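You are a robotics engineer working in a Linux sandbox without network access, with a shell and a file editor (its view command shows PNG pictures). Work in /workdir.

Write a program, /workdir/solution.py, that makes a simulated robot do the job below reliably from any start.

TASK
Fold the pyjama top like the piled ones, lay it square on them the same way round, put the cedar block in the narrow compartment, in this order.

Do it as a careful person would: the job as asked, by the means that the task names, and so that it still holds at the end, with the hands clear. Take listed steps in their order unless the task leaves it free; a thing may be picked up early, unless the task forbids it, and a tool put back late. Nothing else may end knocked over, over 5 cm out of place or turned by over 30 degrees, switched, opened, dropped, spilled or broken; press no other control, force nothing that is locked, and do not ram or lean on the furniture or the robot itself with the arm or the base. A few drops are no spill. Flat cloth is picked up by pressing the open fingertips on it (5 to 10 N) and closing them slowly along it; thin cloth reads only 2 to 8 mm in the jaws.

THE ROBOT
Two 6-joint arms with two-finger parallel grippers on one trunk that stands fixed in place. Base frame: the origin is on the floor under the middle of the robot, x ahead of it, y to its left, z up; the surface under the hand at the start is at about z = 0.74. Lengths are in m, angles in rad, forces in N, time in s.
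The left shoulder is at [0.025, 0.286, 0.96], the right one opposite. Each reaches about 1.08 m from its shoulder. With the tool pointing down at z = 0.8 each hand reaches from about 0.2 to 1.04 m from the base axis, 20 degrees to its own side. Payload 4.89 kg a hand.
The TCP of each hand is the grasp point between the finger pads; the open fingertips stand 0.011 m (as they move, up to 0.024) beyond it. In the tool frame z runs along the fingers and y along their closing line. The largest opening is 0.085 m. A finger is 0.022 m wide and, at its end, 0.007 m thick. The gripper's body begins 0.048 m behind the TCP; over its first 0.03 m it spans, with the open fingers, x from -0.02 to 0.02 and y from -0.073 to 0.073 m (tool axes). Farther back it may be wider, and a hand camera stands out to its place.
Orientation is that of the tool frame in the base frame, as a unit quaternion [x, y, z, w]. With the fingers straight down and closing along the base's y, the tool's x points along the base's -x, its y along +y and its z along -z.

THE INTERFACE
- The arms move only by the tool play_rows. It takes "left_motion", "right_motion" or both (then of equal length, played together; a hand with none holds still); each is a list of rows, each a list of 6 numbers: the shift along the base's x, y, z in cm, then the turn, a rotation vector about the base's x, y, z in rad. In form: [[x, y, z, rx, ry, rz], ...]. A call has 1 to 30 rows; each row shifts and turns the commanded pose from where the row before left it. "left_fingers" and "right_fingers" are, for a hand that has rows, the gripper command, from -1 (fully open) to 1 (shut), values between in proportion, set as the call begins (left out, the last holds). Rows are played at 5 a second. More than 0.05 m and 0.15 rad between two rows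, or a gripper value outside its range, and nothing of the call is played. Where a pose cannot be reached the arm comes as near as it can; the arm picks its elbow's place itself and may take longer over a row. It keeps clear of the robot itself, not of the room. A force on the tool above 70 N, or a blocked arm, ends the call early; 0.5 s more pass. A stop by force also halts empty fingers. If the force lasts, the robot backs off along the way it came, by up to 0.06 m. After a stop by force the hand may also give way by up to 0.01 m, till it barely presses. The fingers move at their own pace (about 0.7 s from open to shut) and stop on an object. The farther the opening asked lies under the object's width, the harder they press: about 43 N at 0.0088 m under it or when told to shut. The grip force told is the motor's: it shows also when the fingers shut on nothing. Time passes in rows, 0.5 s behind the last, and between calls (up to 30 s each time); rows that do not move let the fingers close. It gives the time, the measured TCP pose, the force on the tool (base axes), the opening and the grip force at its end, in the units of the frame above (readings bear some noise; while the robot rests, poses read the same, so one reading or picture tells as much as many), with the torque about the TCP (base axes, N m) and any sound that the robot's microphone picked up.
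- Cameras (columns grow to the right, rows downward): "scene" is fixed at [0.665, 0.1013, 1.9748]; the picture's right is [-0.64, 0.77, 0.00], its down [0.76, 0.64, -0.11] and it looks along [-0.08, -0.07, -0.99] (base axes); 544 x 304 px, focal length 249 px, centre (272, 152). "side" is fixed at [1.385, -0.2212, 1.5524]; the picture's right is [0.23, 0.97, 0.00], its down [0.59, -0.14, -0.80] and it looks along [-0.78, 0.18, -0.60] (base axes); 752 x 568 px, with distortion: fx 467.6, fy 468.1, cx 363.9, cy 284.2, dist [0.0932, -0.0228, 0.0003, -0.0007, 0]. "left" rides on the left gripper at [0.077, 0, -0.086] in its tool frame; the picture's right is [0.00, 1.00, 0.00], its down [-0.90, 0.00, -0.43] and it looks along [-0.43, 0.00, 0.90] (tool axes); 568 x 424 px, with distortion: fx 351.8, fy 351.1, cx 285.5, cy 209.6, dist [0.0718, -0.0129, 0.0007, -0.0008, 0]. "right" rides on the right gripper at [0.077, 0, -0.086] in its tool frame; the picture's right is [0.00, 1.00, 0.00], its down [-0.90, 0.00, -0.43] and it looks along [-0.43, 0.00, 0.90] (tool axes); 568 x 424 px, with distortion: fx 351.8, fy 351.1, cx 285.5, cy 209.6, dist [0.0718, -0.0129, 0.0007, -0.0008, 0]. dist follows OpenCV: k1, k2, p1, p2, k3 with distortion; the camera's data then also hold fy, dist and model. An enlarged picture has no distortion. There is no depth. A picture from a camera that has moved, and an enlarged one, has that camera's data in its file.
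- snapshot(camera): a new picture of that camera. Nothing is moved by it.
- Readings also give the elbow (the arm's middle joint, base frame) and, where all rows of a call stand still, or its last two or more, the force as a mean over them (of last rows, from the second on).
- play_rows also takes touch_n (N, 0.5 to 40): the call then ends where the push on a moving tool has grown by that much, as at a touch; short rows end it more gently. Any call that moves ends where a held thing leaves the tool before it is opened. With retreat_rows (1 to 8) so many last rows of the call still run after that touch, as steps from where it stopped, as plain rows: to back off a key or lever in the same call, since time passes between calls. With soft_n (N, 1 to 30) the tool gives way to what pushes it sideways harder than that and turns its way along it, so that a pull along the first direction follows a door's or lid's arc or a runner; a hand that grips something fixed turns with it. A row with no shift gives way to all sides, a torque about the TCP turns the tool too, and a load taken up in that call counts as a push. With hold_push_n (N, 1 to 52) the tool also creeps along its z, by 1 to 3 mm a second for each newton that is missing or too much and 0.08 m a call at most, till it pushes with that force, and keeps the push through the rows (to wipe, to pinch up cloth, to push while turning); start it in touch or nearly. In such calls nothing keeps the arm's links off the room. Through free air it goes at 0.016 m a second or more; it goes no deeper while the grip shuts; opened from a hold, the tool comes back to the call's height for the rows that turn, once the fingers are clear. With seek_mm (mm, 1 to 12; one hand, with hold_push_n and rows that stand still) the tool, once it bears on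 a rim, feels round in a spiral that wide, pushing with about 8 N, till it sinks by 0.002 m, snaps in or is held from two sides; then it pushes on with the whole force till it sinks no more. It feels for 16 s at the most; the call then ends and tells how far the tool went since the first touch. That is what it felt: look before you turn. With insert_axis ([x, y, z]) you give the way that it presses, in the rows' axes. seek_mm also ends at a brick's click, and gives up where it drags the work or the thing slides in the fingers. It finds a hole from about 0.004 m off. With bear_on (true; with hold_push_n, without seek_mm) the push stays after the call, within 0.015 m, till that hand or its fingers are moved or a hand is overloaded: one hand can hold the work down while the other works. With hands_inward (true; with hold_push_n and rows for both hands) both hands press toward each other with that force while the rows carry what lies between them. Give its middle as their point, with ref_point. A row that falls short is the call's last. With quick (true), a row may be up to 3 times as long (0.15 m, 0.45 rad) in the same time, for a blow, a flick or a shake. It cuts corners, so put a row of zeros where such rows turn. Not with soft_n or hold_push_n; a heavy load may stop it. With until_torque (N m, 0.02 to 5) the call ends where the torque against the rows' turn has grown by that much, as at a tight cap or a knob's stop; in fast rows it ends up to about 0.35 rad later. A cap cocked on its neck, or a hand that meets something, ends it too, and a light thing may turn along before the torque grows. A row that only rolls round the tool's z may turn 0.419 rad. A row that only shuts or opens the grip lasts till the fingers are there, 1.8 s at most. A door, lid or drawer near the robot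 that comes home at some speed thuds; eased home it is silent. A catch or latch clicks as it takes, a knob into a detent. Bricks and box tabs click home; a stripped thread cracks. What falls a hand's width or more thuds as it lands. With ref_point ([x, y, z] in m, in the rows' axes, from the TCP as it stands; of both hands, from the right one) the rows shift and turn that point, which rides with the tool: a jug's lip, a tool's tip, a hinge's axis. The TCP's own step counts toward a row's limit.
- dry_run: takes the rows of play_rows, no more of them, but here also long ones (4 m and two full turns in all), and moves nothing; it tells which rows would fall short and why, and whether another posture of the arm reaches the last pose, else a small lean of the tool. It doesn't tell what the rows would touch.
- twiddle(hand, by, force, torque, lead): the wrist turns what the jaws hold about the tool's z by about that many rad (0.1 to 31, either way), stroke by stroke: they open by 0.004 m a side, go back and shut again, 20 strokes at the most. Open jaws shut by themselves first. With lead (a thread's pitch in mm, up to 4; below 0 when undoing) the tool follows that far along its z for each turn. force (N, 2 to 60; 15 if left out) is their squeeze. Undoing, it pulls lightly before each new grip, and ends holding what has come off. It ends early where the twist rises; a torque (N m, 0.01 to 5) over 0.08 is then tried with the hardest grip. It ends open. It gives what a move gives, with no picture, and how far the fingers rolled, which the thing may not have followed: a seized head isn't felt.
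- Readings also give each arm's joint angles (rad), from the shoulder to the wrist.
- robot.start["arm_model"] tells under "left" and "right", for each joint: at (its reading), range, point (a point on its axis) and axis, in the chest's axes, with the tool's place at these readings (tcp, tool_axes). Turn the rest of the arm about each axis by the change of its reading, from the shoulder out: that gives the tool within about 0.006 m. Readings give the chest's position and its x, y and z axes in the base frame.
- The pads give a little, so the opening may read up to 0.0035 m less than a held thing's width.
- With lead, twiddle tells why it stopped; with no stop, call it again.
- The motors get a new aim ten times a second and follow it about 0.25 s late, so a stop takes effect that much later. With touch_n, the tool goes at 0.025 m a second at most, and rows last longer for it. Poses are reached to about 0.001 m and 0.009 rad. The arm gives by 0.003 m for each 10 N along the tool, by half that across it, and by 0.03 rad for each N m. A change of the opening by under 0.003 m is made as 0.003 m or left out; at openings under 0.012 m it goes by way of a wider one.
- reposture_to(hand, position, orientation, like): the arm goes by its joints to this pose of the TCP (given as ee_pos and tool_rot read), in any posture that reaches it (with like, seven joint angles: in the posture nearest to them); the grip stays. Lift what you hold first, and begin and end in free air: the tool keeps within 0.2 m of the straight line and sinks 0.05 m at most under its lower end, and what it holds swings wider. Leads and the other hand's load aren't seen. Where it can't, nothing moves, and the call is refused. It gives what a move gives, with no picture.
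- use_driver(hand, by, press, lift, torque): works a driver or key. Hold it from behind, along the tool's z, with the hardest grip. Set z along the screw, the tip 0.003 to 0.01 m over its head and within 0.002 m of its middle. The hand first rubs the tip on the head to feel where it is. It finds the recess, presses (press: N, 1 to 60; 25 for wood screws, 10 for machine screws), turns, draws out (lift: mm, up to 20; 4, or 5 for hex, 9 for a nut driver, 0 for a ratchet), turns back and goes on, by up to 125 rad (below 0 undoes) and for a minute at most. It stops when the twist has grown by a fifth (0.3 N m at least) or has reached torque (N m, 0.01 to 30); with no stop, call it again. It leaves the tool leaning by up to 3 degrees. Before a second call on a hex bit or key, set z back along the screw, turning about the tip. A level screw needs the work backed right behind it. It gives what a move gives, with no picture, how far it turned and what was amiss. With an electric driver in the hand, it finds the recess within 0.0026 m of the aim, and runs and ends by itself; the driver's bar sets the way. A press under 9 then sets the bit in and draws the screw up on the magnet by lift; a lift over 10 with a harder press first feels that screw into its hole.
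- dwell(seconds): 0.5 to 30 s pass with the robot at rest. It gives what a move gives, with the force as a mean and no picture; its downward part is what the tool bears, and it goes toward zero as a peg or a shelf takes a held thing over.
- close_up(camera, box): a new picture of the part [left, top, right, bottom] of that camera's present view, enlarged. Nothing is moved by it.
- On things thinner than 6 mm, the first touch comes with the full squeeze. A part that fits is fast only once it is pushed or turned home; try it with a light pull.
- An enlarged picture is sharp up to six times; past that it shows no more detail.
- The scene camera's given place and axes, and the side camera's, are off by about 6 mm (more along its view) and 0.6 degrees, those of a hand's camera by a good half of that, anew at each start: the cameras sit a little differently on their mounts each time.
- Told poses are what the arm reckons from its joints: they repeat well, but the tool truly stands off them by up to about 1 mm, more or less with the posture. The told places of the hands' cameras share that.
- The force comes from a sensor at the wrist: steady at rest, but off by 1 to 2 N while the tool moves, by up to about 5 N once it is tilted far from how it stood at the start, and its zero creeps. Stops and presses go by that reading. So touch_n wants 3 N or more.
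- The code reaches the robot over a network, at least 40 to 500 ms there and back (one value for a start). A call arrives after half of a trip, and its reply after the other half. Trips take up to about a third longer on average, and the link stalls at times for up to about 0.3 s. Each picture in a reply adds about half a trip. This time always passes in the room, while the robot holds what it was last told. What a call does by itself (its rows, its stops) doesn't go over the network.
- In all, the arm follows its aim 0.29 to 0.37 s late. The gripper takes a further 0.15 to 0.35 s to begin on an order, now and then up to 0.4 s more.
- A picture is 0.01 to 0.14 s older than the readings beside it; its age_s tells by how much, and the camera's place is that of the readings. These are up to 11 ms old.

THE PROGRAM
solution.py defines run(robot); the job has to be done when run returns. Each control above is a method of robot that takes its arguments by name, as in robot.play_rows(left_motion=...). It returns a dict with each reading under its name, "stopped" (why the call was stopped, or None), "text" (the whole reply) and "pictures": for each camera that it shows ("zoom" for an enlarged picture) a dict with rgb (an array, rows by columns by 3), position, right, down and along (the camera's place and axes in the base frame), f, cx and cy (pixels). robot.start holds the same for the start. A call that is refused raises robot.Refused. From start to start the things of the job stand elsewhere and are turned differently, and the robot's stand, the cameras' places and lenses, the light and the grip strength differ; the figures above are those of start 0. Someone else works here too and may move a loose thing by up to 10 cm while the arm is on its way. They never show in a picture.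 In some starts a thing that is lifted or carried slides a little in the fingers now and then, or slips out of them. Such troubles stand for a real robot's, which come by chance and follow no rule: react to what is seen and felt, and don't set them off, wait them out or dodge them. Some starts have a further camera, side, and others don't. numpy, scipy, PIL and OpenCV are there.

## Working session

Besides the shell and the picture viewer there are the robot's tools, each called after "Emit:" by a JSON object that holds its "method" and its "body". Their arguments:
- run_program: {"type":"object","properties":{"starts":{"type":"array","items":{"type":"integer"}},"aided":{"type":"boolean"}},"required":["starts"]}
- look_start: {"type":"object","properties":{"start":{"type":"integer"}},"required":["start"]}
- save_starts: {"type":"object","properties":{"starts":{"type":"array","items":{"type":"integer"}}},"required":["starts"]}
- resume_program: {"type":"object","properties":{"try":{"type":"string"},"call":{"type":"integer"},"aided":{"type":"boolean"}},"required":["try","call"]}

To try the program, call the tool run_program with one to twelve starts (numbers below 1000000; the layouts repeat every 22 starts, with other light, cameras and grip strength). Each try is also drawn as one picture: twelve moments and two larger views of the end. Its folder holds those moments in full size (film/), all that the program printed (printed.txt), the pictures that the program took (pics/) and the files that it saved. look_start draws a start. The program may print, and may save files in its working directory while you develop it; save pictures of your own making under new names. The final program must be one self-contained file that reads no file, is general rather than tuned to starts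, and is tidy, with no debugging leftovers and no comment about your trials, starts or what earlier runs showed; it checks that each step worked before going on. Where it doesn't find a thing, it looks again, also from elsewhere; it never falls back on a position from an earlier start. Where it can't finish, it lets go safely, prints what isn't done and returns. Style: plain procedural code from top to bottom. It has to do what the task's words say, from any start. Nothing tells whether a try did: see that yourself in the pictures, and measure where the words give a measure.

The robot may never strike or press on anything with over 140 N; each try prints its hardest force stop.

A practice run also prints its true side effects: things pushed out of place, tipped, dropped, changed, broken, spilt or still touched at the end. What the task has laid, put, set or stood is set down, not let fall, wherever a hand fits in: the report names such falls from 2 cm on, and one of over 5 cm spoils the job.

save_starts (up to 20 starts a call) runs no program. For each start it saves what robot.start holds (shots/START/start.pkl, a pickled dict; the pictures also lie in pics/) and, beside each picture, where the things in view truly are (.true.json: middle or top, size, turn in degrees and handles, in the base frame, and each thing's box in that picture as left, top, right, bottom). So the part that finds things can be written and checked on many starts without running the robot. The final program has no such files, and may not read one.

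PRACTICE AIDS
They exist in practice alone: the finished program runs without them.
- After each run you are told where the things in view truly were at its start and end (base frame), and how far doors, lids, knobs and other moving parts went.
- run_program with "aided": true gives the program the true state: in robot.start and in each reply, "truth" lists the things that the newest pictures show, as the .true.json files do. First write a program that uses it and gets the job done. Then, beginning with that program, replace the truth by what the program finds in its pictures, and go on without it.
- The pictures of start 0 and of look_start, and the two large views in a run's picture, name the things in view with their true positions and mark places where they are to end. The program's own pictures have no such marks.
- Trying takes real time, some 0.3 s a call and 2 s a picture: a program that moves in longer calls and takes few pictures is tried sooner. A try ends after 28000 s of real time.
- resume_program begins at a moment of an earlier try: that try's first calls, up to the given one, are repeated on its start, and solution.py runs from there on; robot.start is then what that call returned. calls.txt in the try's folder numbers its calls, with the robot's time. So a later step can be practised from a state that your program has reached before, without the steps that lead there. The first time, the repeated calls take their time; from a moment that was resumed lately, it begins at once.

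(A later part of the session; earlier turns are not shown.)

```bash
cd /workdir; cat src/60_spread.py src/70_fold.py
```

```text
# ---------------------------------------------------------------- spreading the top

SHORT_RUN = 0.26        # so far the top is drawn along when only its upper part has to lie flat
SMOOTHING = 0.09        # so far it is pulled back by its hem after it has been laid down by its shoulders


def best_place(footprint, reaches, near, angles, liking=lambda angle: 0.0):
    """The frame in which a footprint has most room and the hands reach best, with its score.

    Each reach is (hand, point in the frame, height, greatest lean)."""
    grid = np.array(list(itertools.product(np.arange(0.2, 1.1, 0.0125), np.arange(-0.6, 0.61, 0.025))))
    edge = along_line(footprint, 0.04, closed=True)
    options = []
    for angle in angles:
        room = map_values(state["room"], grid[:, None] + to_table([0, 0, angle], edge)).min(1)
        spare = np.min([spare_reach(hand, grid + to_table([0, 0, angle], point), height, lean)
                        for hand, point, height, lean in reaches], axis=0)
        score = np.minimum(room, 0.06) + 4 * np.minimum(room - 0.012, 0) + np.minimum(spare, 0.04)
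        score += np.minimum(spare, 0) + liking(angle) - 0.03 * np.linalg.norm(grid - near, axis=1)
        options.append((np.r_[grid[score.argmax()], angle], score.max()))
    return max(options, key=lambda option: option[1])


def folding_ease(bed):
    """The score of the hardest of the three folds for a top that lies on this bed."""
    try:
        sides = [plan_side_fold(bed, CUFF * mirror, HEM_CORNER * mirror)[0] for mirror in BOTH_SIDES]
        return min(*sides, plan_hem_fold(bed, [LENGTH - 0.01, 0.07] * BOTH_SIDES)[0])
    except Failed:
        return -1.0


def choose_beds():
    """Choose where the top is folded, its collar away from the pile's, and where it is laid to turn it round."""
    sides = -np.sign(np.cos(pile_frame()[2]))
    reaches = []
    for hand in HANDS:
        own = [1, sides * SIDE[hand]]
        reaches += [(hand, HEM_CORNER * own, 0, 0.0), (hand, CUFF * own, 0, 0.0), (hand, (SHOULDER - [SMOOTHING, 0]) * own, 0, -0.1),
                    (hand, (LENGTH, SHOULDER[1] * own[1]), LENGTH, 0.9)]
    options, footprint = [], OUTLINE - np.outer(OUTLINE[:, 0] < CUFF[0] + 0.01, [SMOOTHING, 0])
    for turn, y in itertools.product((0, 0.15, -0.15, 0.3, -0.3, 0.45, -0.45, 0.6, -0.6), (0, 0.15, -0.15)):
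        angle = (1 - sides) * np.pi / 2 + turn
        bed, score = best_place(footprint, reaches, (0.55, y) - direction(angle) * LENGTH / 2, [angle])
        if score > max([option[0] for option in options], default=-9) - 0.04:
            options.append((score + folding_ease(bed) - 0.01 * abs(turn), bed))
        if options[-1][0] > 0.125:
            break
    dbg('bed options', len(options), max(o[0] for o in options)) #DBG
    state["bed"] = max(options, key=lambda option: option[0])[1]
    reaches = [(h, SHOULDER * side, 0, 0.0) for h in HANDS for side in BOTH_SIDES]
    reaches += [(h, (SHORT_RUN + 0.05, 0.14 * SIDE[h]), LENGTH, 0.9) for h in HANDS]
    state["cross_bed"], _ = best_place(rectangle(0, SHORT_RUN + 0.08, -0.2, 0.2), reaches, (0.5, 0), (-np.pi / 2, np.pi / 2))
    dbg('beds', state["bed"], state["cross_bed"]) #DBG


def draw_out(cloth, end):
    """Hang the top from one end and lay it down lengthwise. Returns where that end and the other lie."""
    spot, closing = end_spot(cloth, end)
    hand = nearer_hand(spot)
    reaches = [(hand, (-0.35, 0), 0.55, 0.6), (hand, (0.25, 0), 0, 0.0), (OTHER[hand], (-0.27, 0), 0, 0.0)]
    frame, _ = best_place(rectangle(-0.34, 0.28, -0.13, 0.13), reaches + [(hand, (-0.25, 0), 0, 0.0)], spot,
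                          np.arange(-np.pi, np.pi, np.pi / 12), lambda angle: -0.02 * abs(np.cos(angle)))
    start, tail, finish = to_table(frame, [(-0.35, 0), (-0.22, 0), (0.25, 0)])
    yaw = min(yaws_for(closing), key=lambda y: abs(y - heading(spot - shoulder(hand)[:2])))
    last_yaw = yaws_for(frame[2])[0]
    travel({hand: pose(spot, 0.2, yaw), OTHER[hand]: rest_pose(OTHER[hand])})
    pinch({hand: grip_pose(hand, spot, 0.002, yaw)}, END_PINCH)
    move({hand: [pose((spot + cloth["centre"]) / 2, 0.3, yaw), pose(cloth["centre"], 0.5, yaw), pose(start, 0.55, last_yaw)]})
    hold_still([hand], 2)
    check_hold([hand])
    move({hand: [pose(start, 0.5, last_yaw), pose(finish, 0.01, last_yaw)]})
    let_go([hand], direction(frame[2]))
    return np.array([finish, tail])


def lift_and_lay(spots, closings, width, span, depth, places, lean=0.0):
    """Hang the top between two spots, pull it taut and lay it down with the held edge leading.

    places(order) lists frames whose x runs from the held edge back along the cloth, each with the side
    of it that the left hand takes, the length of the way and a merit.
    Returns the frame that was taken and where the two spots have come to lie."""
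    def plans(grips, order):
        slack = min(np.linalg.norm(spots[0] - spots[1]), span - 0.015)
        for frame, sides, run, merit in places(order):
            turn = line_turn(grips, frame, sides)
            route = [(run, slack, depth + 0.035, 0), (run, span, depth + 0.01, 0), (run - 0.1, span, depth - 0.04, 0),
                     (0.1, span, 0.105, lean), (0, span, 0.008, lean)]
            lifted = {h: pose(g[:2], 0.18, g[3]) for h, g in grips.items()}
            laying = [{h: pose(to_table(frame, (x, sides * SIDE[h] * y / 2)), z, g[3] + turn, pointing(direction(frame[2]), a))
                       for h, g in grips.items()} for x, y, z, a in route]
            pairs = [lifted, halfway(lifted, laying[0])] + laying
            yield {h: np.array([pair[h] for pair in pairs]) for h in HANDS}, merit - 0.01 * abs(turn)

    _, grips, further = two_hand_grips(spots, closings, plans)
    pinch(grips, width)
    move({h: p[:3] for h, p in further.items()})
    taut = pull_taut(span + 0.03 - np.linalg.norm(further["left"][2, :2] - further["right"][2, :2]))
    laying = with_span({h: p[3:] for h, p in further.items()}, taut - 0.006)
    move(laying, step=0.035)
    back = unit(laying["left"][-2, :2] - laying["left"][-1, :2])
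    hs('laid') #DBG
    let_go(HANDS, -back)
    held = np.array([laying[h][-1, :2] for h in HANDS])
    return np.r_[held.mean(0), heading(back)], held


def spread_between_ends(cloth, ends):
    """Hold the top by two opposite ends and lay it down doubled. Returns where they and its tail lie."""
    spots, closings = zip(*(end_spot(cloth, end) for end in ends))
    options = []
    for sides in (1, -1):
        reaches = [(h, (x, 0.25 * sides * SIDE[h]), z, lean) for h in HANDS
                   for x, z, lean in ((0, 0, 0.2), (0.36, 0.34, 0.7))]
        reaches += [(h, (0.2, 0.05 * sides * SIDE[OTHER[h]]), 0, 0.0) for h in HANDS]
        frame, score = best_place(rectangle(-0.04, 0.31, -0.28, 0.28), reaches, cloth["centre"],
                                  np.arange(-np.pi, np.pi, np.pi / 12), lambda angle: 0.02 * sides * np.cos(angle))
        options.append((frame, sides, 0.36, score))
    laid, held = lift_and_lay(spots, closings, END_PINCH, 0.49, 0.3, lambda order: options)
    return np.vstack([held, to_table(laid, (0.3, 0))])


def spread_by_shoulders(cloth, frame, shoulders):
    """Hang the top by its shoulders and lay it front down beyond its bed, or crosswise if the arms would cross.

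    Returns the frame in which it should lie then."""
    spots = [edge_spot(cloth, point, -direction(frame[2]), 0.012) for point in shoulders]
    inset = SHOULDER[0] + 0.01
    bed, cross_bed = (np.r_[to_table(state[k], (x, 0)), state[k][2]] for k, x in (("bed", inset - SMOOTHING), ("cross_bed", inset)))
    sides = np.sign(np.cos(bed[2]))
    left_spot = int((sides > 0) == shows_front(cloth, frame))

    def places(order):
        if order["left"] == left_spot:
            return [(bed, sides, LENGTH + 0.02, 0.15)]
        return [(cross_bed, side, SHORT_RUN, 0.0) for side in (1, -1)]

    laid, _ = lift_and_lay(spots, [frame[2]] * 2, EDGE_PINCH, 2 * SHOULDER[1], LENGTH - SHOULDER[0], places, 0.5)
    return np.r_[to_table(laid, (-inset, 0)), laid[2]]


def wants_smoothing(cloth, frame):
    """Whether the top lies beyond its bed, front down and with its hem spread."""
    hem = hem_corners(cloth, frame)
    beyond_bed = np.r_[to_table(state["bed"], (-SMOOTHING, 0)), state["bed"][2]]
    spread = hem[:, 0].min() > LENGTH - 0.08 and 0.25 < hem[0, 1] - hem[1, 1] < 0.34
    return frames_agree(frame, beyond_bed, 0.055, 0.3) and spread and not shows_front(cloth, frame)


def smooth_by_hem(cloth, frame):
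    """Pull the top onto its bed by its hem, which draws out what is curled under at its shoulders."""
    bed = state["bed"]
    spots = [edge_spot(cloth, corner, direction(frame[2]), 0.012)
             for corner in to_table(frame, hem_corners(cloth, frame) - [0, 0.018] * BOTH_SIDES)]
    span = np.linalg.norm(spots[0] - spots[1])
    goals = to_table(bed, [LENGTH - 0.004, span / 2] * BOTH_SIDES)
    turn, lean = wrap(bed[2] - frame[2]), pointing(-direction(bed[2]), 0.3)

    def plans(grips, order):
        yield {h: np.array([pose((spots[k] + goals[k]) / 2, 0.03, grips[h][3] + turn, lean),
                            pose(goals[k], 0.008, grips[h][3] + turn, lean)]) for h, k in order.items()}, 0.0

    _, grips, further = two_hand_grips(spots, [frame[2]] * 2, plans)
    pinch(grips, EDGE_PINCH)
    move(with_span(further, pull_taut(0.024) - 0.008), step=0.015)
    let_go(HANDS, direction(bed[2]))
    return bed


def spreading_step(cloth, collar, expected, held, steps):
    """Take the next step toward a flat top, given the steps so far and where the last one held and left it.

    Returns the frame in which the top should lie now, if that is known, and the points that it was held by."""
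    frame, recent = expected if collar is None else collar, steps[-6:]
    plain = recent[-2:] != ["trouble"] * 2
    ends = farthest_ends(cloth, held[:2] if steps[-1] == "ends" else ())
    length = np.linalg.norm(ends[0] - ends[1])
    if frame is not None and plain and wants_smoothing(cloth, frame):
        steps.append("smooth")
        return smooth_by_hem(cloth, frame), ()
    if frame is not None and plain and recent.count("shoulders") < 4 - recent.count("smooth") // 2:
        steps.append("shoulders")
        shoulders = to_table(frame, SHOULDER * BOTH_SIDES) if collar is None else shoulder_points(cloth, collar)
        return spread_by_shoulders(cloth, frame, shoulders), ()
    drawn_out = len(steps) > 2 and length > (0.43 if steps[-1] == "draw" else 0.47)
    if drawn_out and plain and recent[-2:] != ["ends"] * 2:
        steps.append("ends")
        return None, spread_between_ends(cloth, ends)
    if steps[-1] == "ends":
        end = apex(cloth, held)
    elif steps[-1] == "draw":
        end = max(ends, key=lambda e: np.linalg.norm(e - held[0]))
    else:
        end = sorted(ends, key=lambda e: np.linalg.norm(e - (0.5, 0)))[recent.count("trouble") // 2 % 2]
    steps.append("draw")
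    return None, draw_out(cloth, end)


def spread_top():
    """Work on the top until it lies flat on its bed, front down. Returns what is seen of it and its frame."""
    near, expected, held, steps = state["top"][0][:2], None, (), ["start"]
    while len(steps) < VAR.get('rounds', 40) and steps[-6:] != ["trouble"] * 6:
        done = len(steps)
        try:
            put_down()
            cloth = look_at_top(find_top() if steps[-3:] == ["trouble"] * 3 else near)
            near, collar = cloth["centre"], find_collar(cloth, expected)
            dbg('top: %.3f long, %.3f m2, collar %.1f' % (np.linalg.norm(np.subtract(*farthest_ends(cloth))), cloth['area'], 1000 * cloth['misfit']), truth1()) #DBG
            show('top', cloth['view'], [to_table(collar, OUTLINE)] if collar is not None else [], cloth) #DBG
            flaw = "its collar does not show" if collar is None else flaw_of(cloth, collar, np.clip(steps.count("smooth") - 1, 0, 3))
            if flaw is None:
                return cloth, squared(cloth, collar)
            expected, held = spreading_step(cloth, collar, expected, held, steps)
            say(f"spread the top ({steps[-1]}), since {flaw}")
            near = np.mean(held, axis=0) if expected is None else to_table(expected, (LENGTH / 2, 0))
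        except Failed as trouble:
            say(f"once more: {trouble}")
            dbg('was', steps[done:]) #DBG
            steps[done:], expected = ["trouble"], None
    raise Failed("the top would not lie flat")

# ---------------------------------------------------------------- folding the top

FOLD_LENGTH = 0.225
FOLD_WIDTHS = (0.088, 0.078)    # from the middle to a side fold, at the shoulder and at the hem


def plan_fold(spots, goals, closing, lean, landing, height=0.0):
    """Plan how an edge, pinched at two spots, is carried over in an arc to lie at the goals."""
    def plans(grips, order):
        further = {}
        for hand, k in order.items():
            way = goals[k] - spots[k]
            rise = 0.3 * np.linalg.norm(way) + 0.008
            further[hand] = np.array([pose(spots[k] + way * (1 - np.cos(a)) / 2, rise * np.sin(a) + landing * a / np.pi,
                                           grips[hand][3], pointing(-unit(way), lean * a / np.pi))
                                      for a in np.linspace(0, np.pi, 7)[1:]])
        yield further, 0.0

    return two_hand_grips(spots, [closing] * 2, plans, height)


def plan_side_fold(frame, cuff, corner):
    """Plan the fold of one side in over the back, by the tip of its sleeve and the corner of the hem."""
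    side = np.sign(cuff[1])
    spots = np.array([cuff + [0.005, -0.012 * side], corner + [-0.017, -0.01 * side]])
    goals = spots * [1, -1] + 2 * np.outer(np.add(FOLD_WIDTHS, 0.003), [0, side])
    return plan_fold(to_table(frame, spots), to_table(frame, goals), frame[2] + np.pi / 2, 0.6, 0.012 + 0.003 * (side < 0))


def plan_hem_fold(frame, spots):
    """Plan the fold of the lower half up over the sleeves."""
    goals = np.stack([2 * FOLD_LENGTH - spots[:, 0], spots[:, 1] - spots[:, 1].mean()], -1)
    return plan_fold(to_table(frame, spots), to_table(frame, goals), frame[2], 0.5, 0.022, 0.002)


def fold_over(plan):
    _, grips, further = plan
    pinch(grips, EDGE_PINCH)
    move(further, step=0.025)
    check_hold(HANDS)
    hs('landed') #DBG
    let_go(HANDS, unit(further["left"][-1, :2] - grips["left"][:2]))


def end_spots(cloth, frame, length, inset):
    """Two spots on the end of the folded top that lies away from its collar, each near one side."""
    edges = [outermost(cloth, frame, side * [0, 1], (length - 0.07, length - 0.02))[1] for side in BOTH_SIDES]
    return np.array([edge_spot(cloth, to_table(frame, (length, y - inset * side[1])), direction(frame[2]), 0.01)
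                     for y, side in zip(edges, BOTH_SIDES)])


def side_widths(cloth, frame, length):
    """How far the cloth reaches to either side, in bands from the shoulders on."""
    starts = np.arange(0.04, length - 0.05, 0.03)
    return np.array([[abs(outermost(cloth, frame, side * [0, 1], (x, x + 0.03))[1]) for x in starts] for side in BOTH_SIDES])


def fold_top(cloth, frame):
    """Fold the flat top into a packet. Returns what is seen of it and its frame."""
    for side in (0, 1):
        say("folding a side in")
        fold_over(plan_side_fold(frame, cuffs(cloth, frame)[side], hem_corners(cloth, frame)[side]))
        cloth = look_at_top(to_table(frame, (LENGTH / 2, 0)), 0.006)
        collar = fit_line(cloth["depth"], COLLAR[4:-4], frame)
        dbg('fold look', to_frame(frame, collar[:2]), collar[2] - frame[2], truth1()) #DBG
        if np.linalg.norm(collar[:2] - frame[:2]) < 0.03:
            frame = np.r_[collar[:2], frame[2]]
        show('fold', cloth['view'], [to_table(frame, rectangle(0, LENGTH, -0.09, 0.09))], cloth, 0.26) #DBG
        widths = side_widths(cloth, frame, LENGTH)[:side + 1]
        dbg('widths', widths.min(1), widths.max(1)) #DBG
        if widths.max() > 0.108 or widths.min() < 0.062:
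            raise Failed("a side fold is off its line")
    say("folding the hem up")
    fold_over(plan_hem_fold(frame, to_frame(frame, end_spots(cloth, frame, LENGTH, 0.015))))
    return look_at_packet(frame)


def look_at_packet(frame):
    """Look at the folded top and check its size. Returns what is seen of it, its frame and its length."""
    cloth = look_at_top(to_table(frame, (FOLD_LENGTH / 2, 0)), 0.012)
    box, size = bounding_box(cloth["outline"])
    angle = frame[2] + wrap(box[2] - frame[2], np.pi / 2)
    outline = to_frame(np.r_[box[:2], angle], cloth["outline"])
    length, width = np.ptp(outline, axis=0)
    frame = np.r_[box[:2] - length / 2 * direction(angle), angle]
    show('fold', cloth['view'], [to_table(frame, rectangle(0, length, -width / 2, width / 2))], cloth, 0.26) #DBG
    dbg('packet %.3f x %.3f fill %.3f' % (length, width, cloth["area"] / (length * width)), truth1()) #DBG
    if np.abs([length, width] - PILE_SIZE).max() > 0.02 or cloth["area"] < 0.85 * length * width:
        raise Failed("the folded top is not of the piled ones' size")
    return cloth, frame, length
```

```bash
cd /workdir; cat src/75_stack.py src/80_block.py src/90_run.py src/95_dbg.py dev/variants.py dev/build.py
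```

```text
# ---------------------------------------------------------------- the tray and its pile

TRAY_SIZE, TRAY_HEIGHT = np.array([0.33, 0.22]), 0.022
PILE_SIZE, PILE_HEIGHT, STACK_HEIGHT = np.array([0.223, 0.184]), 0.048, 0.066
PILE_OUTLINE = np.array([[-0.096, 0.0], [-0.099, 0.026], [-0.106, 0.049], [-0.095, 0.063], [-0.086, 0.087], [-0.07, 0.09],
                         [0.09, 0.084], [0.103, 0.076], [0.108, 0.06], [0.11, 0.0]])
COMPARTMENT, COMPARTMENT_SIZE, COMPARTMENT_FLOOR = np.array([-0.124, 0.0]), np.array([0.064, 0.2]), 0.006


def mirrored(half):
    """Evenly spaced points on a line and on its mirror image beyond the x axis."""
    return np.vstack([along_line(np.asarray(half) * mirror, 0.005) for mirror in BOTH_SIDES])


def fit_outline(mask, line, guesses):
    """The frame, near one of the guesses, in which a line lies on the outline of the mask's largest region."""
    blobs = regions(opened(mask, 3), 0.01)
    if not blobs:
        return None
    depth = cv2.GaussianBlur(signed_distance(ndimage.binary_fill_holes(blobs[0])), (0, 0), 0.8)
    frames = [fit_line(depth, line, fit_line(depth, line, guess, 0.01)) for guess in guesses]
    gaps = [np.abs(map_values(depth, to_table(frame, line))) for frame in frames]
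    best = np.argmin(np.mean(gaps, axis=1))
    dbg('fit', frames[best], np.percentile(gaps[best], [50, 70, 95]), np.mean(gaps, axis=1)) #DBG
    return frames[best] if np.percentile(gaps[best], 70) < 0.005 else None


def cloth_on_tray(view, margin):
    """Where a view shows well lit cloth on the tray and round it."""
    cloth = view["seen"] & (view["yellow"] > 0.5) & (view["red"] < view["yellow"])
    cloth &= map_polygon(box_corners(*state["tray"], margin))
    if not cloth.any():
        raise Failed("the pile is not to be seen")
    return opened(cloth & (view["bright"] > 0.65 * np.median(view["bright"][cloth])), 5)


def locate_tray():
    """Measure the tray by its end with the narrow compartment. The x of its frame runs toward the pile."""
    x, y = TRAY_SIZE / 2
    rim = np.vstack([mirrored([[-0.02, y], [0.02 - x, y]]), mirrored([[-x, y - 0.02], [-x, 0.0]])])
    for turn in (0.0, 0.5, -0.5):
        tray = state["tray"][0]
        picture = look_at(at_height(to_table(tray, (-0.11, 0)), TABLE_Z + TRAY_HEIGHT), 0.42, turn)
        dump('tray', [picture]) #DBG
        view = top_view([picture], TABLE_Z + TRAY_HEIGHT)
        around = map_polygon(box_corners(tray, TRAY_SIZE, 0.03)) & map_polygon(box_corners(*state["table"], -0.004))
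        tray = fit_outline(view["seen"] & around & (view["red"] + view["yellow"] > 0.27), rim, [tray])
        if tray is not None and view["seen"][map_polygon(to_table(tray, rectangle(-x - 0.004, -0.1, -0.08, 0.08)))].all():
            state["tray"] = tray, TRAY_SIZE
            map_free_space()
            return tray
        look_round(("tray",))
    raise Failed("the tray cannot be made out")


def print_place(view, pile):
    """The middle, in the pile's frame, and the area of the white print on whatever lies uppermost there."""
    within = view["seen"] & map_polygon(box_corners(pile, PILE_SIZE, -0.008))
    level = np.median(view["bright"][within])
    white = mask_points(opened(within & (view["yellow"] < 0.2) & (view["red"] < 0.1) & (view["bright"] > level), 3))
    return (to_frame(pile, white.mean(0)) if len(white) else np.zeros(2)), len(white) * MAP_CELL ** 2


def pile_frame():
    """The pile's frame. Its x runs from the collars toward the folded ends."""
    tray, pile = state["tray"][0], state["pile_in_tray"]
    return np.r_[to_table(tray, pile[:2]), tray[2] + pile[2]]


def locate_pile():
    """Measure the pile and the print on its upper top."""
    for turn in (0.0, 0.5, -0.5):
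        tray = locate_tray()
        pile = np.r_[to_table(tray, (0.044, 0)), tray[2]]
        picture = look_at(at_height(pile[:2], TABLE_Z + PILE_HEIGHT), 0.46, turn)
        dump('pile', [picture]) #DBG
        view = top_view([picture], TABLE_Z + PILE_HEIGHT - 0.006)
        pile = fit_outline(cloth_on_tray(view, 0.02), mirrored(PILE_OUTLINE), [pile, pile + [0, 0, np.pi]])
        if pile is not None:
            state["pile_in_tray"] = np.r_[to_frame(tray, pile[:2]), pile[2] - tray[2]]
            state["print"] = print_place(top_view([picture], TABLE_Z + PILE_HEIGHT), pile)
            dbg('tray', tray, np.degrees(wrap(tray[2])) + 90, 'pile', pile, np.degrees(wrap(pile[2])) + 90, state["print"]) #DBG
            return pile
    raise Failed("the pile cannot be made out")


def slide_tray(goal):
    """Take the tray by its rim at the narrow compartment and slide it until it stands in that frame."""
    rim = (0.004 - TRAY_SIZE[0] / 2, 0)
    for _ in range(3):
        tray = locate_tray()
        if frames_agree(tray, goal, 0.012, 0.06):
            return
        hand = nearer_hand(tray)
        yaw = yaws_for(tray[2])[0]
        grip = grip_pose(hand, to_table(tray, rim), 0.011, yaw)
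        travel({hand: grip + RAISED}, {hand: 0.045})
        move({hand: [grip + [0, 0, 0.02, 0, 0, 0]]})
        if not move({hand: [grip]}, step=0.005, touch_n=6):
            hold_still([hand], 1, {hand: 0.0})
            hs('rim', [hand]) #DBG
            if 0.002 < opening(hand) < 0.014:
                end = grip_pose(hand, to_table(goal, rim), 0.011, yaw + wrap(goal[2] - tray[2]))
                move({hand: [end]}, step=0.005, touch_n=20)
                hs('slid', [hand]) #DBG
                state["tray"] = tray + np.r_[measured_pose(hand)[:2] - grip[:2], 0], TRAY_SIZE
            hold_still([hand], 1, {hand: 0.035})
        move({hand: [shifted(hand, z=0.12)]})
    raise Failed("the tray does not slide")


def plan_laying(spots, closing, height, pile, end):
    """Plan how the packet is hung from two spots on its folded end and laid on the pile, that end last."""
    half, sides = np.linalg.norm(spots[0] - spots[1]) / 2 + 0.003, np.sign(np.cos(pile[2]))
    route = ((end - 0.3, 0.3), (end - 0.28, 0.225), (end - 0.12, PILE_HEIGHT + 0.075), (end, PILE_HEIGHT + 0.017))
    if min(spare_reach(h, to_table(pile, (end, sides * SIDE[h] * half)), route[-1][1], 0.55) for h in HANDS) < 0:
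        raise Failed("the pile is too far away for both hands")

    def plans(grips, order):
        turn, further = line_turn(grips, pile, sides), {}
        for hand, grip in grips.items():
            lift = [pose(grip[:2] - back * direction(closing), height + z, grip[3]) for back, z in ((0.02, 0.1), (0.15, 0.21))]
            lay = [pose(to_table(pile, (x, sides * SIDE[hand] * half)), z, grip[3] + turn) for x, z in route]
            further[hand] = np.array(lift + [pose(lift[-1][:2], 0.3, grip[3])] + lay)
        yield further, 0.0

    return two_hand_grips(spots, [closing] * 2, plans, height)


def tray_place_for(spots, closing):
    """Where the tray has to stand, drawn along its length no farther than need be, for both hands to reach the pile."""
    tray, pile, options = state["tray"][0], pile_frame(), []
    for draw in [0.0] + list(np.arange(0.04, 0.29, 0.02)):
        shift = np.r_[-draw * direction(tray[2]), 0]
        try:
            options.append((plan_laying(spots, closing, 0.005, pile + shift, 0.105)[0], tray + shift))
        except Failed:
            continue
        if options[-1][0] > 0.015:
            break
    if not options:
        raise Failed("both hands cannot reach the pile")
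    dbg('tray place', max(options, key=lambda option: option[0]), tray) #DBG
    return max(options, key=lambda option: option[0])[1]


def lay_packet(spots, closing, height, length):
    """Hang the packet from its folded end and lay it on the pile, which turns its collar to the top."""
    pile = pile_frame()
    _, grips, further = plan_laying(spots, closing, height, pile, length / 2 - 0.016)
    pinch(grips, FOLD_PINCH)
    move({h: p[:4] for h, p in further.items()}, step=0.03)
    check_hold(HANDS)
    dsnap('carry', r=110) #DBG
    move({h: p[4:] for h, p in further.items()}, step=0.025)
    hs('down') #DBG
    dbg('lean', [np.linalg.norm(measured_pose(h)[4:]) for h in HANDS]) #DBG
    let_go(HANDS, 0.6 * direction(pile[2]), 0.018)


def creases(view, pile):
    """The area of the sharp grooves in the front of the uppermost top, leaving out its collar and its print."""
    plain = (signed_distance(view["seen"] & (view["yellow"] > 0.5)) > 0.005).astype(np.float32)
    wide, narrow = (cv2.GaussianBlur(np.log(view["bright"] + 0.01) * plain, (0, 0), sigma)
                    / np.maximum(cv2.GaussianBlur(plain, (0, 0), sigma), 1e-3) for sigma in (2.5, 0.8))
    half = np.array([[-0.03, 0.03], [-0.06, 0.058], [-0.085, 0.062], [-0.08, 0.075], [0.1, 0.07]])
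    front = map_polygon(to_table(pile, np.vstack([half, half[::-1] * [1, -1]])))
    return (front & (plain * (wide - narrow) > 0.08)).sum() * MAP_CELL ** 2


def look_at_stack():
    """What is amiss with the top on the pile, or None; and the frame at its collar and its length."""
    locate_tray()
    pile = pile_frame()
    picture = look_at(at_height(pile[:2], TABLE_Z + STACK_HEIGHT), 0.46)
    view = top_view([picture], TABLE_Z + STACK_HEIGHT - 0.006)
    blobs = regions(cloth_on_tray(view, 0.05), 0.01)
    points = to_frame(pile, mask_points(blobs[0])) if blobs else np.zeros((1, 2))
    beyond = np.r_[-points.min(0), points.max(0)] - np.tile(PILE_SIZE / 2, 2)
    view = top_view([picture], TABLE_Z + STACK_HEIGHT)
    place, area = print_place(view, pile)
    shift, share = place - state["print"][0], area / state["print"][1]
    frame = np.r_[to_table(pile, shift - [PILE_SIZE[0] / 2, 0]), pile[2]]
    dump('stack', [picture] + [look_at(at_height(pile[:2], TABLE_Z + STACK_HEIGHT), 0.4, turn) for turn in (0.9,)]) #DBG
    dbg('on pile: beyond', 1000 * beyond, 'print', 1000 * shift, '%.2f' % share, 'creases %.0f' % (1e6 * creases(view, pile + np.r_[to_table([0, 0, pile[2]], shift), 0])), truth()) #DBG
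    dsnap('done', at=np.r_[pile[:2], 0.79], r=60) #DBG
    if np.abs(beyond).max() > 0.045 or np.abs(shift).max() > 0.04 or share < 0.5:
        raise Failed("the top has not come to lie folded on the pile")
    checks = {"it stands out": beyond.max() < 0.014,
              "it lies off the middle": np.abs(shift).max() < 0.016,
              "it is creased": share > 0.88 and creases(view, pile + np.r_[to_table([0, 0, pile[2]], shift), 0]) < 0.00008}
    return next((flaw for flaw, fine in checks.items() if not fine), None), frame, points[:, 0].max() + PILE_SIZE[0] / 2 - shift[0]


def lay_on_pile(cloth, frame, length):
    """Lay the folded top on the pile. Where both hands do not reach that, the tray is drawn nearer first."""
    tray = locate_tray()
    place = tray_place_for(end_spots(cloth, frame, length, 0.018), frame[2])
    if np.linalg.norm(place[:2] - tray[:2]) > 0.01:
        say("drawing the tray nearer")
        state.setdefault("tray_home", tray)
        slide_tray(place)
    locate_pile()
    cloth, frame, length = look_at_packet(frame)
    say("laying the top on the pile")
    lay_packet(end_spots(cloth, frame, length, 0.018), frame[2], 0.005, length)
    for attempt in range(VAR.get('lays', 3)):
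        flaw, frame, reach = look_at_stack()
        if attempt == 0: flaw = flaw or VAR.get('force') #DBG
        if flaw is None:
            return
        if attempt + 1 < VAR.get('lays', 3):
            say(f"laying the top again: {flaw}")
            spots = to_table(frame, [min(reach, length + 0.015) - 0.016, 0.066] * BOTH_SIDES)
            lay_packet(spots, frame[2], PILE_HEIGHT + 0.008, length)
    raise Failed(f"the top is on the pile, but {flaw}")


def lift_off_tray():
    """Take the top from the tray, on which it lies wholly or in part, and put it down on its bed."""
    say("fetching the top from the tray")
    pile = pile_frame()
    for turn, share in ((0.0, 1.0), (0.5, 0.3), (-0.5, -0.5)):
        view = top_view([look_at(at_height(pile[:2], TABLE_Z + PILE_HEIGHT), 0.5, turn)], TABLE_Z + PILE_HEIGHT / 2)
        cloth = cloth_on_tray(view, 0.15)
        depth = np.minimum(signed_distance(cloth), state["room"] - 0.025)
        outside = mask_points(cloth & ~map_polygon(box_corners(pile, PILE_SIZE, 0.008)))
        if depth.max() > 0.02:
            spot = mask_points(depth == depth.max())[0]
        else:
            toward = to_frame(pile, np.vstack([outside, pile[:2]]).mean(0))
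            spot = to_table(pile, share * np.clip(toward, 0.045 - PILE_SIZE / 2, PILE_SIZE / 2 - 0.045))
        hand = nearer_hand(spot)
        yaw = heading(spot - shoulder(hand)[:2])
        travel({hand: grip_pose(hand, spot, 0.16, yaw)}, {hand: FOLD_PINCH})
        move({hand: [grip_pose(hand, spot, 0.0, yaw)]}, step=0.005, touch_n=4)
        close_on_cloth({hand: measured_pose(hand)}, FOLD_PINCH)
        if holds_cloth(hand):
            return put_down()
        let_go([hand])
    raise Failed("the top is neither on the table nor on the tray")


def return_tray():
    if "tray_home" in state:
        say("pushing the tray back")
        slide_tray(state["tray_home"])
        del state["tray_home"]


def stack_top():
    """Fold the top and lay it on the pile, from the beginning again while that does not come out neat."""
    for attempt in range(VAR.get('folds', 6)):
        try:
            if attempt:
                put_down()
                find_top()
                return_tray()
            return lay_on_pile(*fold_top(*spread_top()))
        except Failed as trouble:
            say(f"not yet: {trouble}")
            if 'would not' in str(trouble): break #DBG
    raise Failed("the top did not come to lie neatly on the pile")

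# ---------------------------------------------------------------- the cedar block

BLOCK_SIZE, BLOCK_HEIGHT = np.array([0.07, 0.038]), 0.022
CARRY_HEIGHT = 0.038


def block_in(picture, base):
    """The frame of the block, standing at that height, if the picture shows all of it."""
    view = top_view([picture], TABLE_Z + base + BLOCK_HEIGHT / 2)
    red, yellow = (cv2.GaussianBlur(view[k], (0, 0), 0.7) for k in ("red", "yellow"))
    cedar = view["seen"] & map_polygon(box_corners(*state["table"], 0.01)) & (red > 0.36) & (red - yellow > 0.06)
    for blob in regions(opened(ndimage.binary_fill_holes(cedar), 5), 0.0015):
        frame, size = bounding_box(mask_points(blob))
        dbg('block', frame, size) #DBG
        if np.abs(size - BLOCK_SIZE - 0.002).max() < 0.013 and view["seen"][map_polygon(box_corners(frame, size, 0.003))].all():
            return frame
    return None


def find_block():
    for turn in (0.0, 0.6, -0.6):
        picture = look_at(at_height(state["block"][0][:2], TABLE_Z), 0.4, turn)
        dump('block', [picture]) #DBG
        frame = block_in(picture, 0.0)
        if frame is not None:
            state["block"] = frame, BLOCK_SIZE
            return frame
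        look_round(("block",))
    raise Failed("the cedar block is not to be seen")


def block_grip(hand, frame):
    """How to take the block: by its ends where the hand has room beside the tray, else by its sides."""
    knuckles = to_table(frame, rectangle(-0.075, 0.075, -0.02, 0.02))
    beyond_tray = np.abs(to_frame(state["tray"][0], along_line(knuckles, 0.01, True))) - TRAY_SIZE / 2
    by_ends = beyond_tray.max(1).min() > 0.0
    yaws = yaws_for(frame[2] + (0 if by_ends else np.pi / 2))
    yaw = min(yaws, key=lambda y: abs(y - heading(frame[:2] - shoulder(hand)[:2])))
    return grip_pose(hand, frame[:2], -0.002 if by_ends else 0.004, yaw), by_ends


def pick_block():
    """Take the block. Returns the hand, its pose on the block and whether it has it by the ends."""
    frame = find_block()
    for _ in range(5):
        hand = nearer_hand(frame)
        grip, by_ends = block_grip(hand, frame)
        travel({hand: grip + RAISED}, {hand: OPEN})
        seen = block_in(snapshot(hand), 0.0)
        if seen is not None and np.linalg.norm(seen[:2] - frame[:2]) < 0.006 and abs(wrap(seen[2] - frame[2], np.pi)) < 0.15:
            break
        frame = find_block() if seen is None else seen
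    else:
        raise Failed("the cedar block does not stay in one place")
    move({hand: [grip + [0, 0, 0.034, 0, 0, 0]]}, fingers={hand: OPEN if by_ends else 0.06})
    if move({hand: [grip]}, step=0.005, touch_n=6):
        raise Failed("a finger met something beside the cedar block")
    width = BLOCK_SIZE[0 if by_ends else 1]
    hold_still([hand], 1, {hand: width - 0.008})
    hs('block', [hand]) #DBG
    move({hand: [grip + [0, 0, CARRY_HEIGHT, 0, 0, 0]]}, step=0.015)
    hs('block', [hand]) #DBG
    if abs(opening(hand) - width + 0.001) > 0.0045:
        raise Failed("the cedar block is not in the fingers")
    return hand, grip, by_ends


def set_block(hand, grip, via, place, closing, floor):
    """Carry the held block low by way of a point and set it down at a place, the fingers closing along a direction."""
    yaw = min(yaws_for(closing), key=lambda y: abs(y - grip[3]) + abs(y - heading(place - shoulder(hand)[:2])))
    height = grip[2] - TABLE_Z
    goal = pose(place, height + floor, yaw, to_table([0, 0, yaw - grip[3]], grip[4:]))
    above = pose(place, height + CARRY_HEIGHT, yaw, goal[4:])
    move({hand: [pose(via, height + CARRY_HEIGHT, grip[3], grip[4:]), above]}, step=0.025)
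    touched = move({hand: [goal - [0, 0, 0.008, 0, 0, 0]]}, step=0.003, touch_n=4)
    hs('set %s' % touched, [hand]) #DBG
    if measured_pose(hand)[2] > goal[2] + 0.008:
        raise Failed("the cedar block came to rest too high")
    hold_still([hand], 1, {hand: min(OPEN, opening(hand) + 0.016)})
    move({hand: [shifted(hand, z=0.15)]}, step=0.03)


def block_is_home():
    tray = state["tray"][0]
    picture = look_at(at_height(to_table(tray, COMPARTMENT), TABLE_Z), 0.35)
    dump('home', [picture]) #DBG
    frame = block_in(picture, COMPARTMENT_FLOOR)
    if frame is None:
        return False
    state["block"] = frame, BLOCK_SIZE
    corners = to_frame(tray, box_corners(frame, BLOCK_SIZE)) - COMPARTMENT
    return bool((np.abs(corners) < COMPARTMENT_SIZE / 2 + 0.002).all())


def store_block():
    for _ in range(6):
        try:
            tray = locate_tray()
            hand, grip, by_ends = pick_block()
            try:
                if by_ends:
                    via = to_table(tray, (COMPARTMENT[0], to_frame(tray, grip[:2])[1]))
                    set_block(hand, grip, via, to_table(tray, COMPARTMENT), tray[2] + np.pi / 2, COMPARTMENT_FLOOR)
                else:
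                    set_block(hand, grip, grip[:2], grip[:2], tray[2] + np.pi / 2, 0.0)
            except Failed:
                if BLOCK_SIZE[1] - 0.005 < opening(hand) < BLOCK_SIZE[0] + 0.004:
                    move({hand: [shifted(hand, z=0.02)]})
                    set_block(hand, grip, grip[:2], grip[:2], grip[3] + np.pi / 2, 0.0)
                raise
            if by_ends and block_is_home():
                return
        except Failed as trouble:
            say(f"once more: {trouble}")
            move({h: [shifted(h, z=0.12)] for h in HANDS})
    raise Failed("the cedar block is not in the narrow compartment")



# ---------------------------------------------------------------- the job

def survey():
    look_round()
    calibrate_cameras()
    locate_pile()
    choose_beds()


def attempted(step, times=1):
    """Whether the step works in one of so many attempts."""
    for _ in range(times):
        try:
            step()
            return True
        except Failed as trouble:
            say(str(trouble))
    return False


def run(robot):
    state.clear()
    state.update(robot=robot, reading=robot.start, mounts={}, table_tint={}, shut={h: False for h in HANDS})
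    dinit() #DBG
    stacked = attempted(survey, 2) and attempted(stack_top)
    attempted(put_down, 3)
    returned = attempted(return_tray, 2)
    stored = stacked and attempted(store_block)
    attempted(lambda: travel({h: rest_pose(h) for h in HANDS}, {h: OPEN for h in HANDS}), 2)
    for done, what in ((stacked, "the top is not lying folded on the pile"), (returned, "the tray is not back in its place"),
                       (stored, "the cedar block is not in the narrow compartment")):
        if not done:
            say(f"not done: {what}")
    say("the hands are at rest")

import os, pickle, time, re
np.set_printoptions(precision=4, suppress=True, linewidth=250, legacy='1.25')
VAR = {'relax': 0.008, 'shoulder': np.array([0.042, 0.128]), 'lean': 0.5}
D = {'n': 0, 't0': time.time()}
def dinit():
    m = re.search(r'start(\d+)', os.getcwd()); D['start'] = int(m.group(1)) if m else -1
    exec(open('/workdir/dev/variants.py').read(), globals())
def dbg(*a):
    print('[%4.0f %5.1f]' % (time.time() - D['t0'], state['reading']['time']), *a, file=open('log.txt', 'a') if 'start' in D else None)
say = dbg
def dump(name, obj):
    if 'start' not in D: return
    D['n'] += 1
    def pack(o):
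        if isinstance(o, dict) and 'rgb' in o:
            return dict(o, rgb=cv2.imencode('.png', o['rgb'])[1].tobytes(), clear=cv2.imencode('.png', o['clear'])[1].tobytes())
        if isinstance(o, dict): return {k: pack(v) for k, v in o.items()}
        if isinstance(o, (list, tuple)): return [pack(v) for v in o]
        return o
    st = {k: v for k, v in state.items() if k not in ('robot', 'room', 'reading')}
    st['reading'] = {k: v for k, v in state['reading'].items() if k != 'pictures'}
    pickle.dump((pack(obj), pack(st)), open('d%02d_%s.pkl' % (D['n'], name), 'wb'))
def load(path):
    def unpack(o):
        if isinstance(o, dict) and 'rgb' in o:
            return dict(o, rgb=cv2.imdecode(np.frombuffer(o['rgb'], np.uint8), 1), clear=cv2.imdecode(np.frombuffer(o['clear'], np.uint8), 0))
        if isinstance(o, dict): return {k: unpack(v) for k, v in o.items()}
        if isinstance(o, list): return [unpack(v) for v in o]
        return o
    obj, st = pickle.load(open(path, 'rb')); state.update(unpack(st))
    if 'table' in state: map_free_space()
    return unpack(obj)
def render(view, lines=(), cloth=None, half=0.33):
    g = view['bright'] * 135; im = np.dstack([g * np.exp(-view['yellow']), g, g * np.exp(view['red'] - 0.1)])
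    im = np.clip(im * view['seen'][..., None], 0, 255).astype(np.uint8)
    if cloth is not None: im[cloth['print']] = (255, 0, 255)
    im = cv2.resize(im, None, fx=2, fy=2, interpolation=cv2.INTER_CUBIC)
    for l in lines: cv2.polylines(im, [np.round(map_cells(l)[:, ::-1] * 2 + 0.5).astype(np.int32)], True, (0, 0, 255), 1)
    if cloth is not None:
        c = (map_cells((cloth['points'].min(0) + cloth['points'].max(0)) / 2) * 2).astype(int); n = int(half * 1000)
        im = np.pad(im, ((n, n), (n, n), (0, 0)))[c[0]:c[0] + 2 * n, c[1]:c[1] + 2 * n]
    return im
def show(name, view, lines=(), cloth=None, half=0.33):
    if 'start' in D: cv2.imwrite('v%02d_%s.jpg' % (D['n'], name), render(view, lines, cloth, half))
def dsnap(name, at=None, r=None):
    if not VAR.get('snaps', True): return
    D['n'] += 1
    if 'side' not in D:
        try: D['side'] = dict(state['robot'].snapshot(camera='side')['pictures']['side'], camera='side')
        except Exception: D['side'] = None
    p = D['side']
    if p is None: return
    pts = [measured_pose(h)[:3] for h in HANDS if opening(h) < 0.06] or [[0.6, 0, 0.8]]
    if at is not None: pts = [at]
    uv = project(p, np.array(pts)); z = max(q[2] for q in pts)
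    c = uv.mean(0); r = r or 90 + 250 * (z - 0.74); c[1] += r * 0.4 * (z > 0.9); H, W = p['rgb'].shape[:2]
    box = [max(0, c[0] - r * 1.3), max(0, c[1] - r), min(W, c[0] + r * 1.3), min(H, c[1] + r)]
    try: rgb = state['robot'].close_up(camera='side', box=[float(b) for b in box])['pictures']['zoom']['rgb']
    except Exception as e: return dbg('dsnap', e)
    cv2.imwrite('v%02d_%s.jpg' % (D['n'], name), rgb[:, :, ::-1])
def resume(robot, path):
    state.clear(); state.update(robot=robot, reading=robot.start, mounts={}, table_tint={}, shut={h: False for h in HANDS}); dinit()
    obj = load('/workdir/runs/' + path); state['reading'] = robot.dwell(seconds=0.5)
    return obj
def truth(name='yellow pyjama top'):
    t = state.get('truth') or []
    t = t['things'] if isinstance(t, dict) else t
    return [{k: v for k, v in x.items() if k not in ('box', 'name')} for x in t if x['name'] == name]
_snapshot = snapshot
def snapshot(camera):
    reply = state['robot'].snapshot(camera=camera); state['truth'] = reply.get('truth')
    return tagged(reply['pictures'][camera], camera)
def hs(tag, hands=HANDS):
    dbg(tag, *['%s z%.1f w%.1f F%s' % (h[0], 1000 * (measured_pose(h)[2] - TABLE_Z), 1000 * opening(h), state['reading'][h + '_contact_force']) for h in hands])
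def truth1():
    t = truth()
    return {k: t[0][k] for k in ('top_z', 'lies_open')} if t else None
VAR['rounds'] = 13
VAR['folds'] = 1
VAR['force'] = 'for practice'
VAR['lays'] = 2
import glob, sys
final = sys.argv[1:] == ['final']
text = ''.join(open(f).read() for f in sorted(glob.glob('/workdir/src/*.py')) if not (final and 'dbg' in f))
if final: text = ''.join(l for l in text.splitlines(True) if not l.rstrip().endswith('#DBG'))
else: open('/workdir/dev/sol.py', 'w').write(text)
if not final:
    for f in sys.argv[1:]: text += '\n' + open(f).read()
compile(text, 'solution.py', 'exec')
open('/workdir/solution.py', 'w').write(text)
```

```bash
cd /workdir; python3 dev/build.py; cp -r src /tmp/src_018; nproc; free -g
```

```text
2
               total        used        free      shared  buff/cache   available
Mem:               3           0           3           0           0           3
Swap:              0           0           0
```

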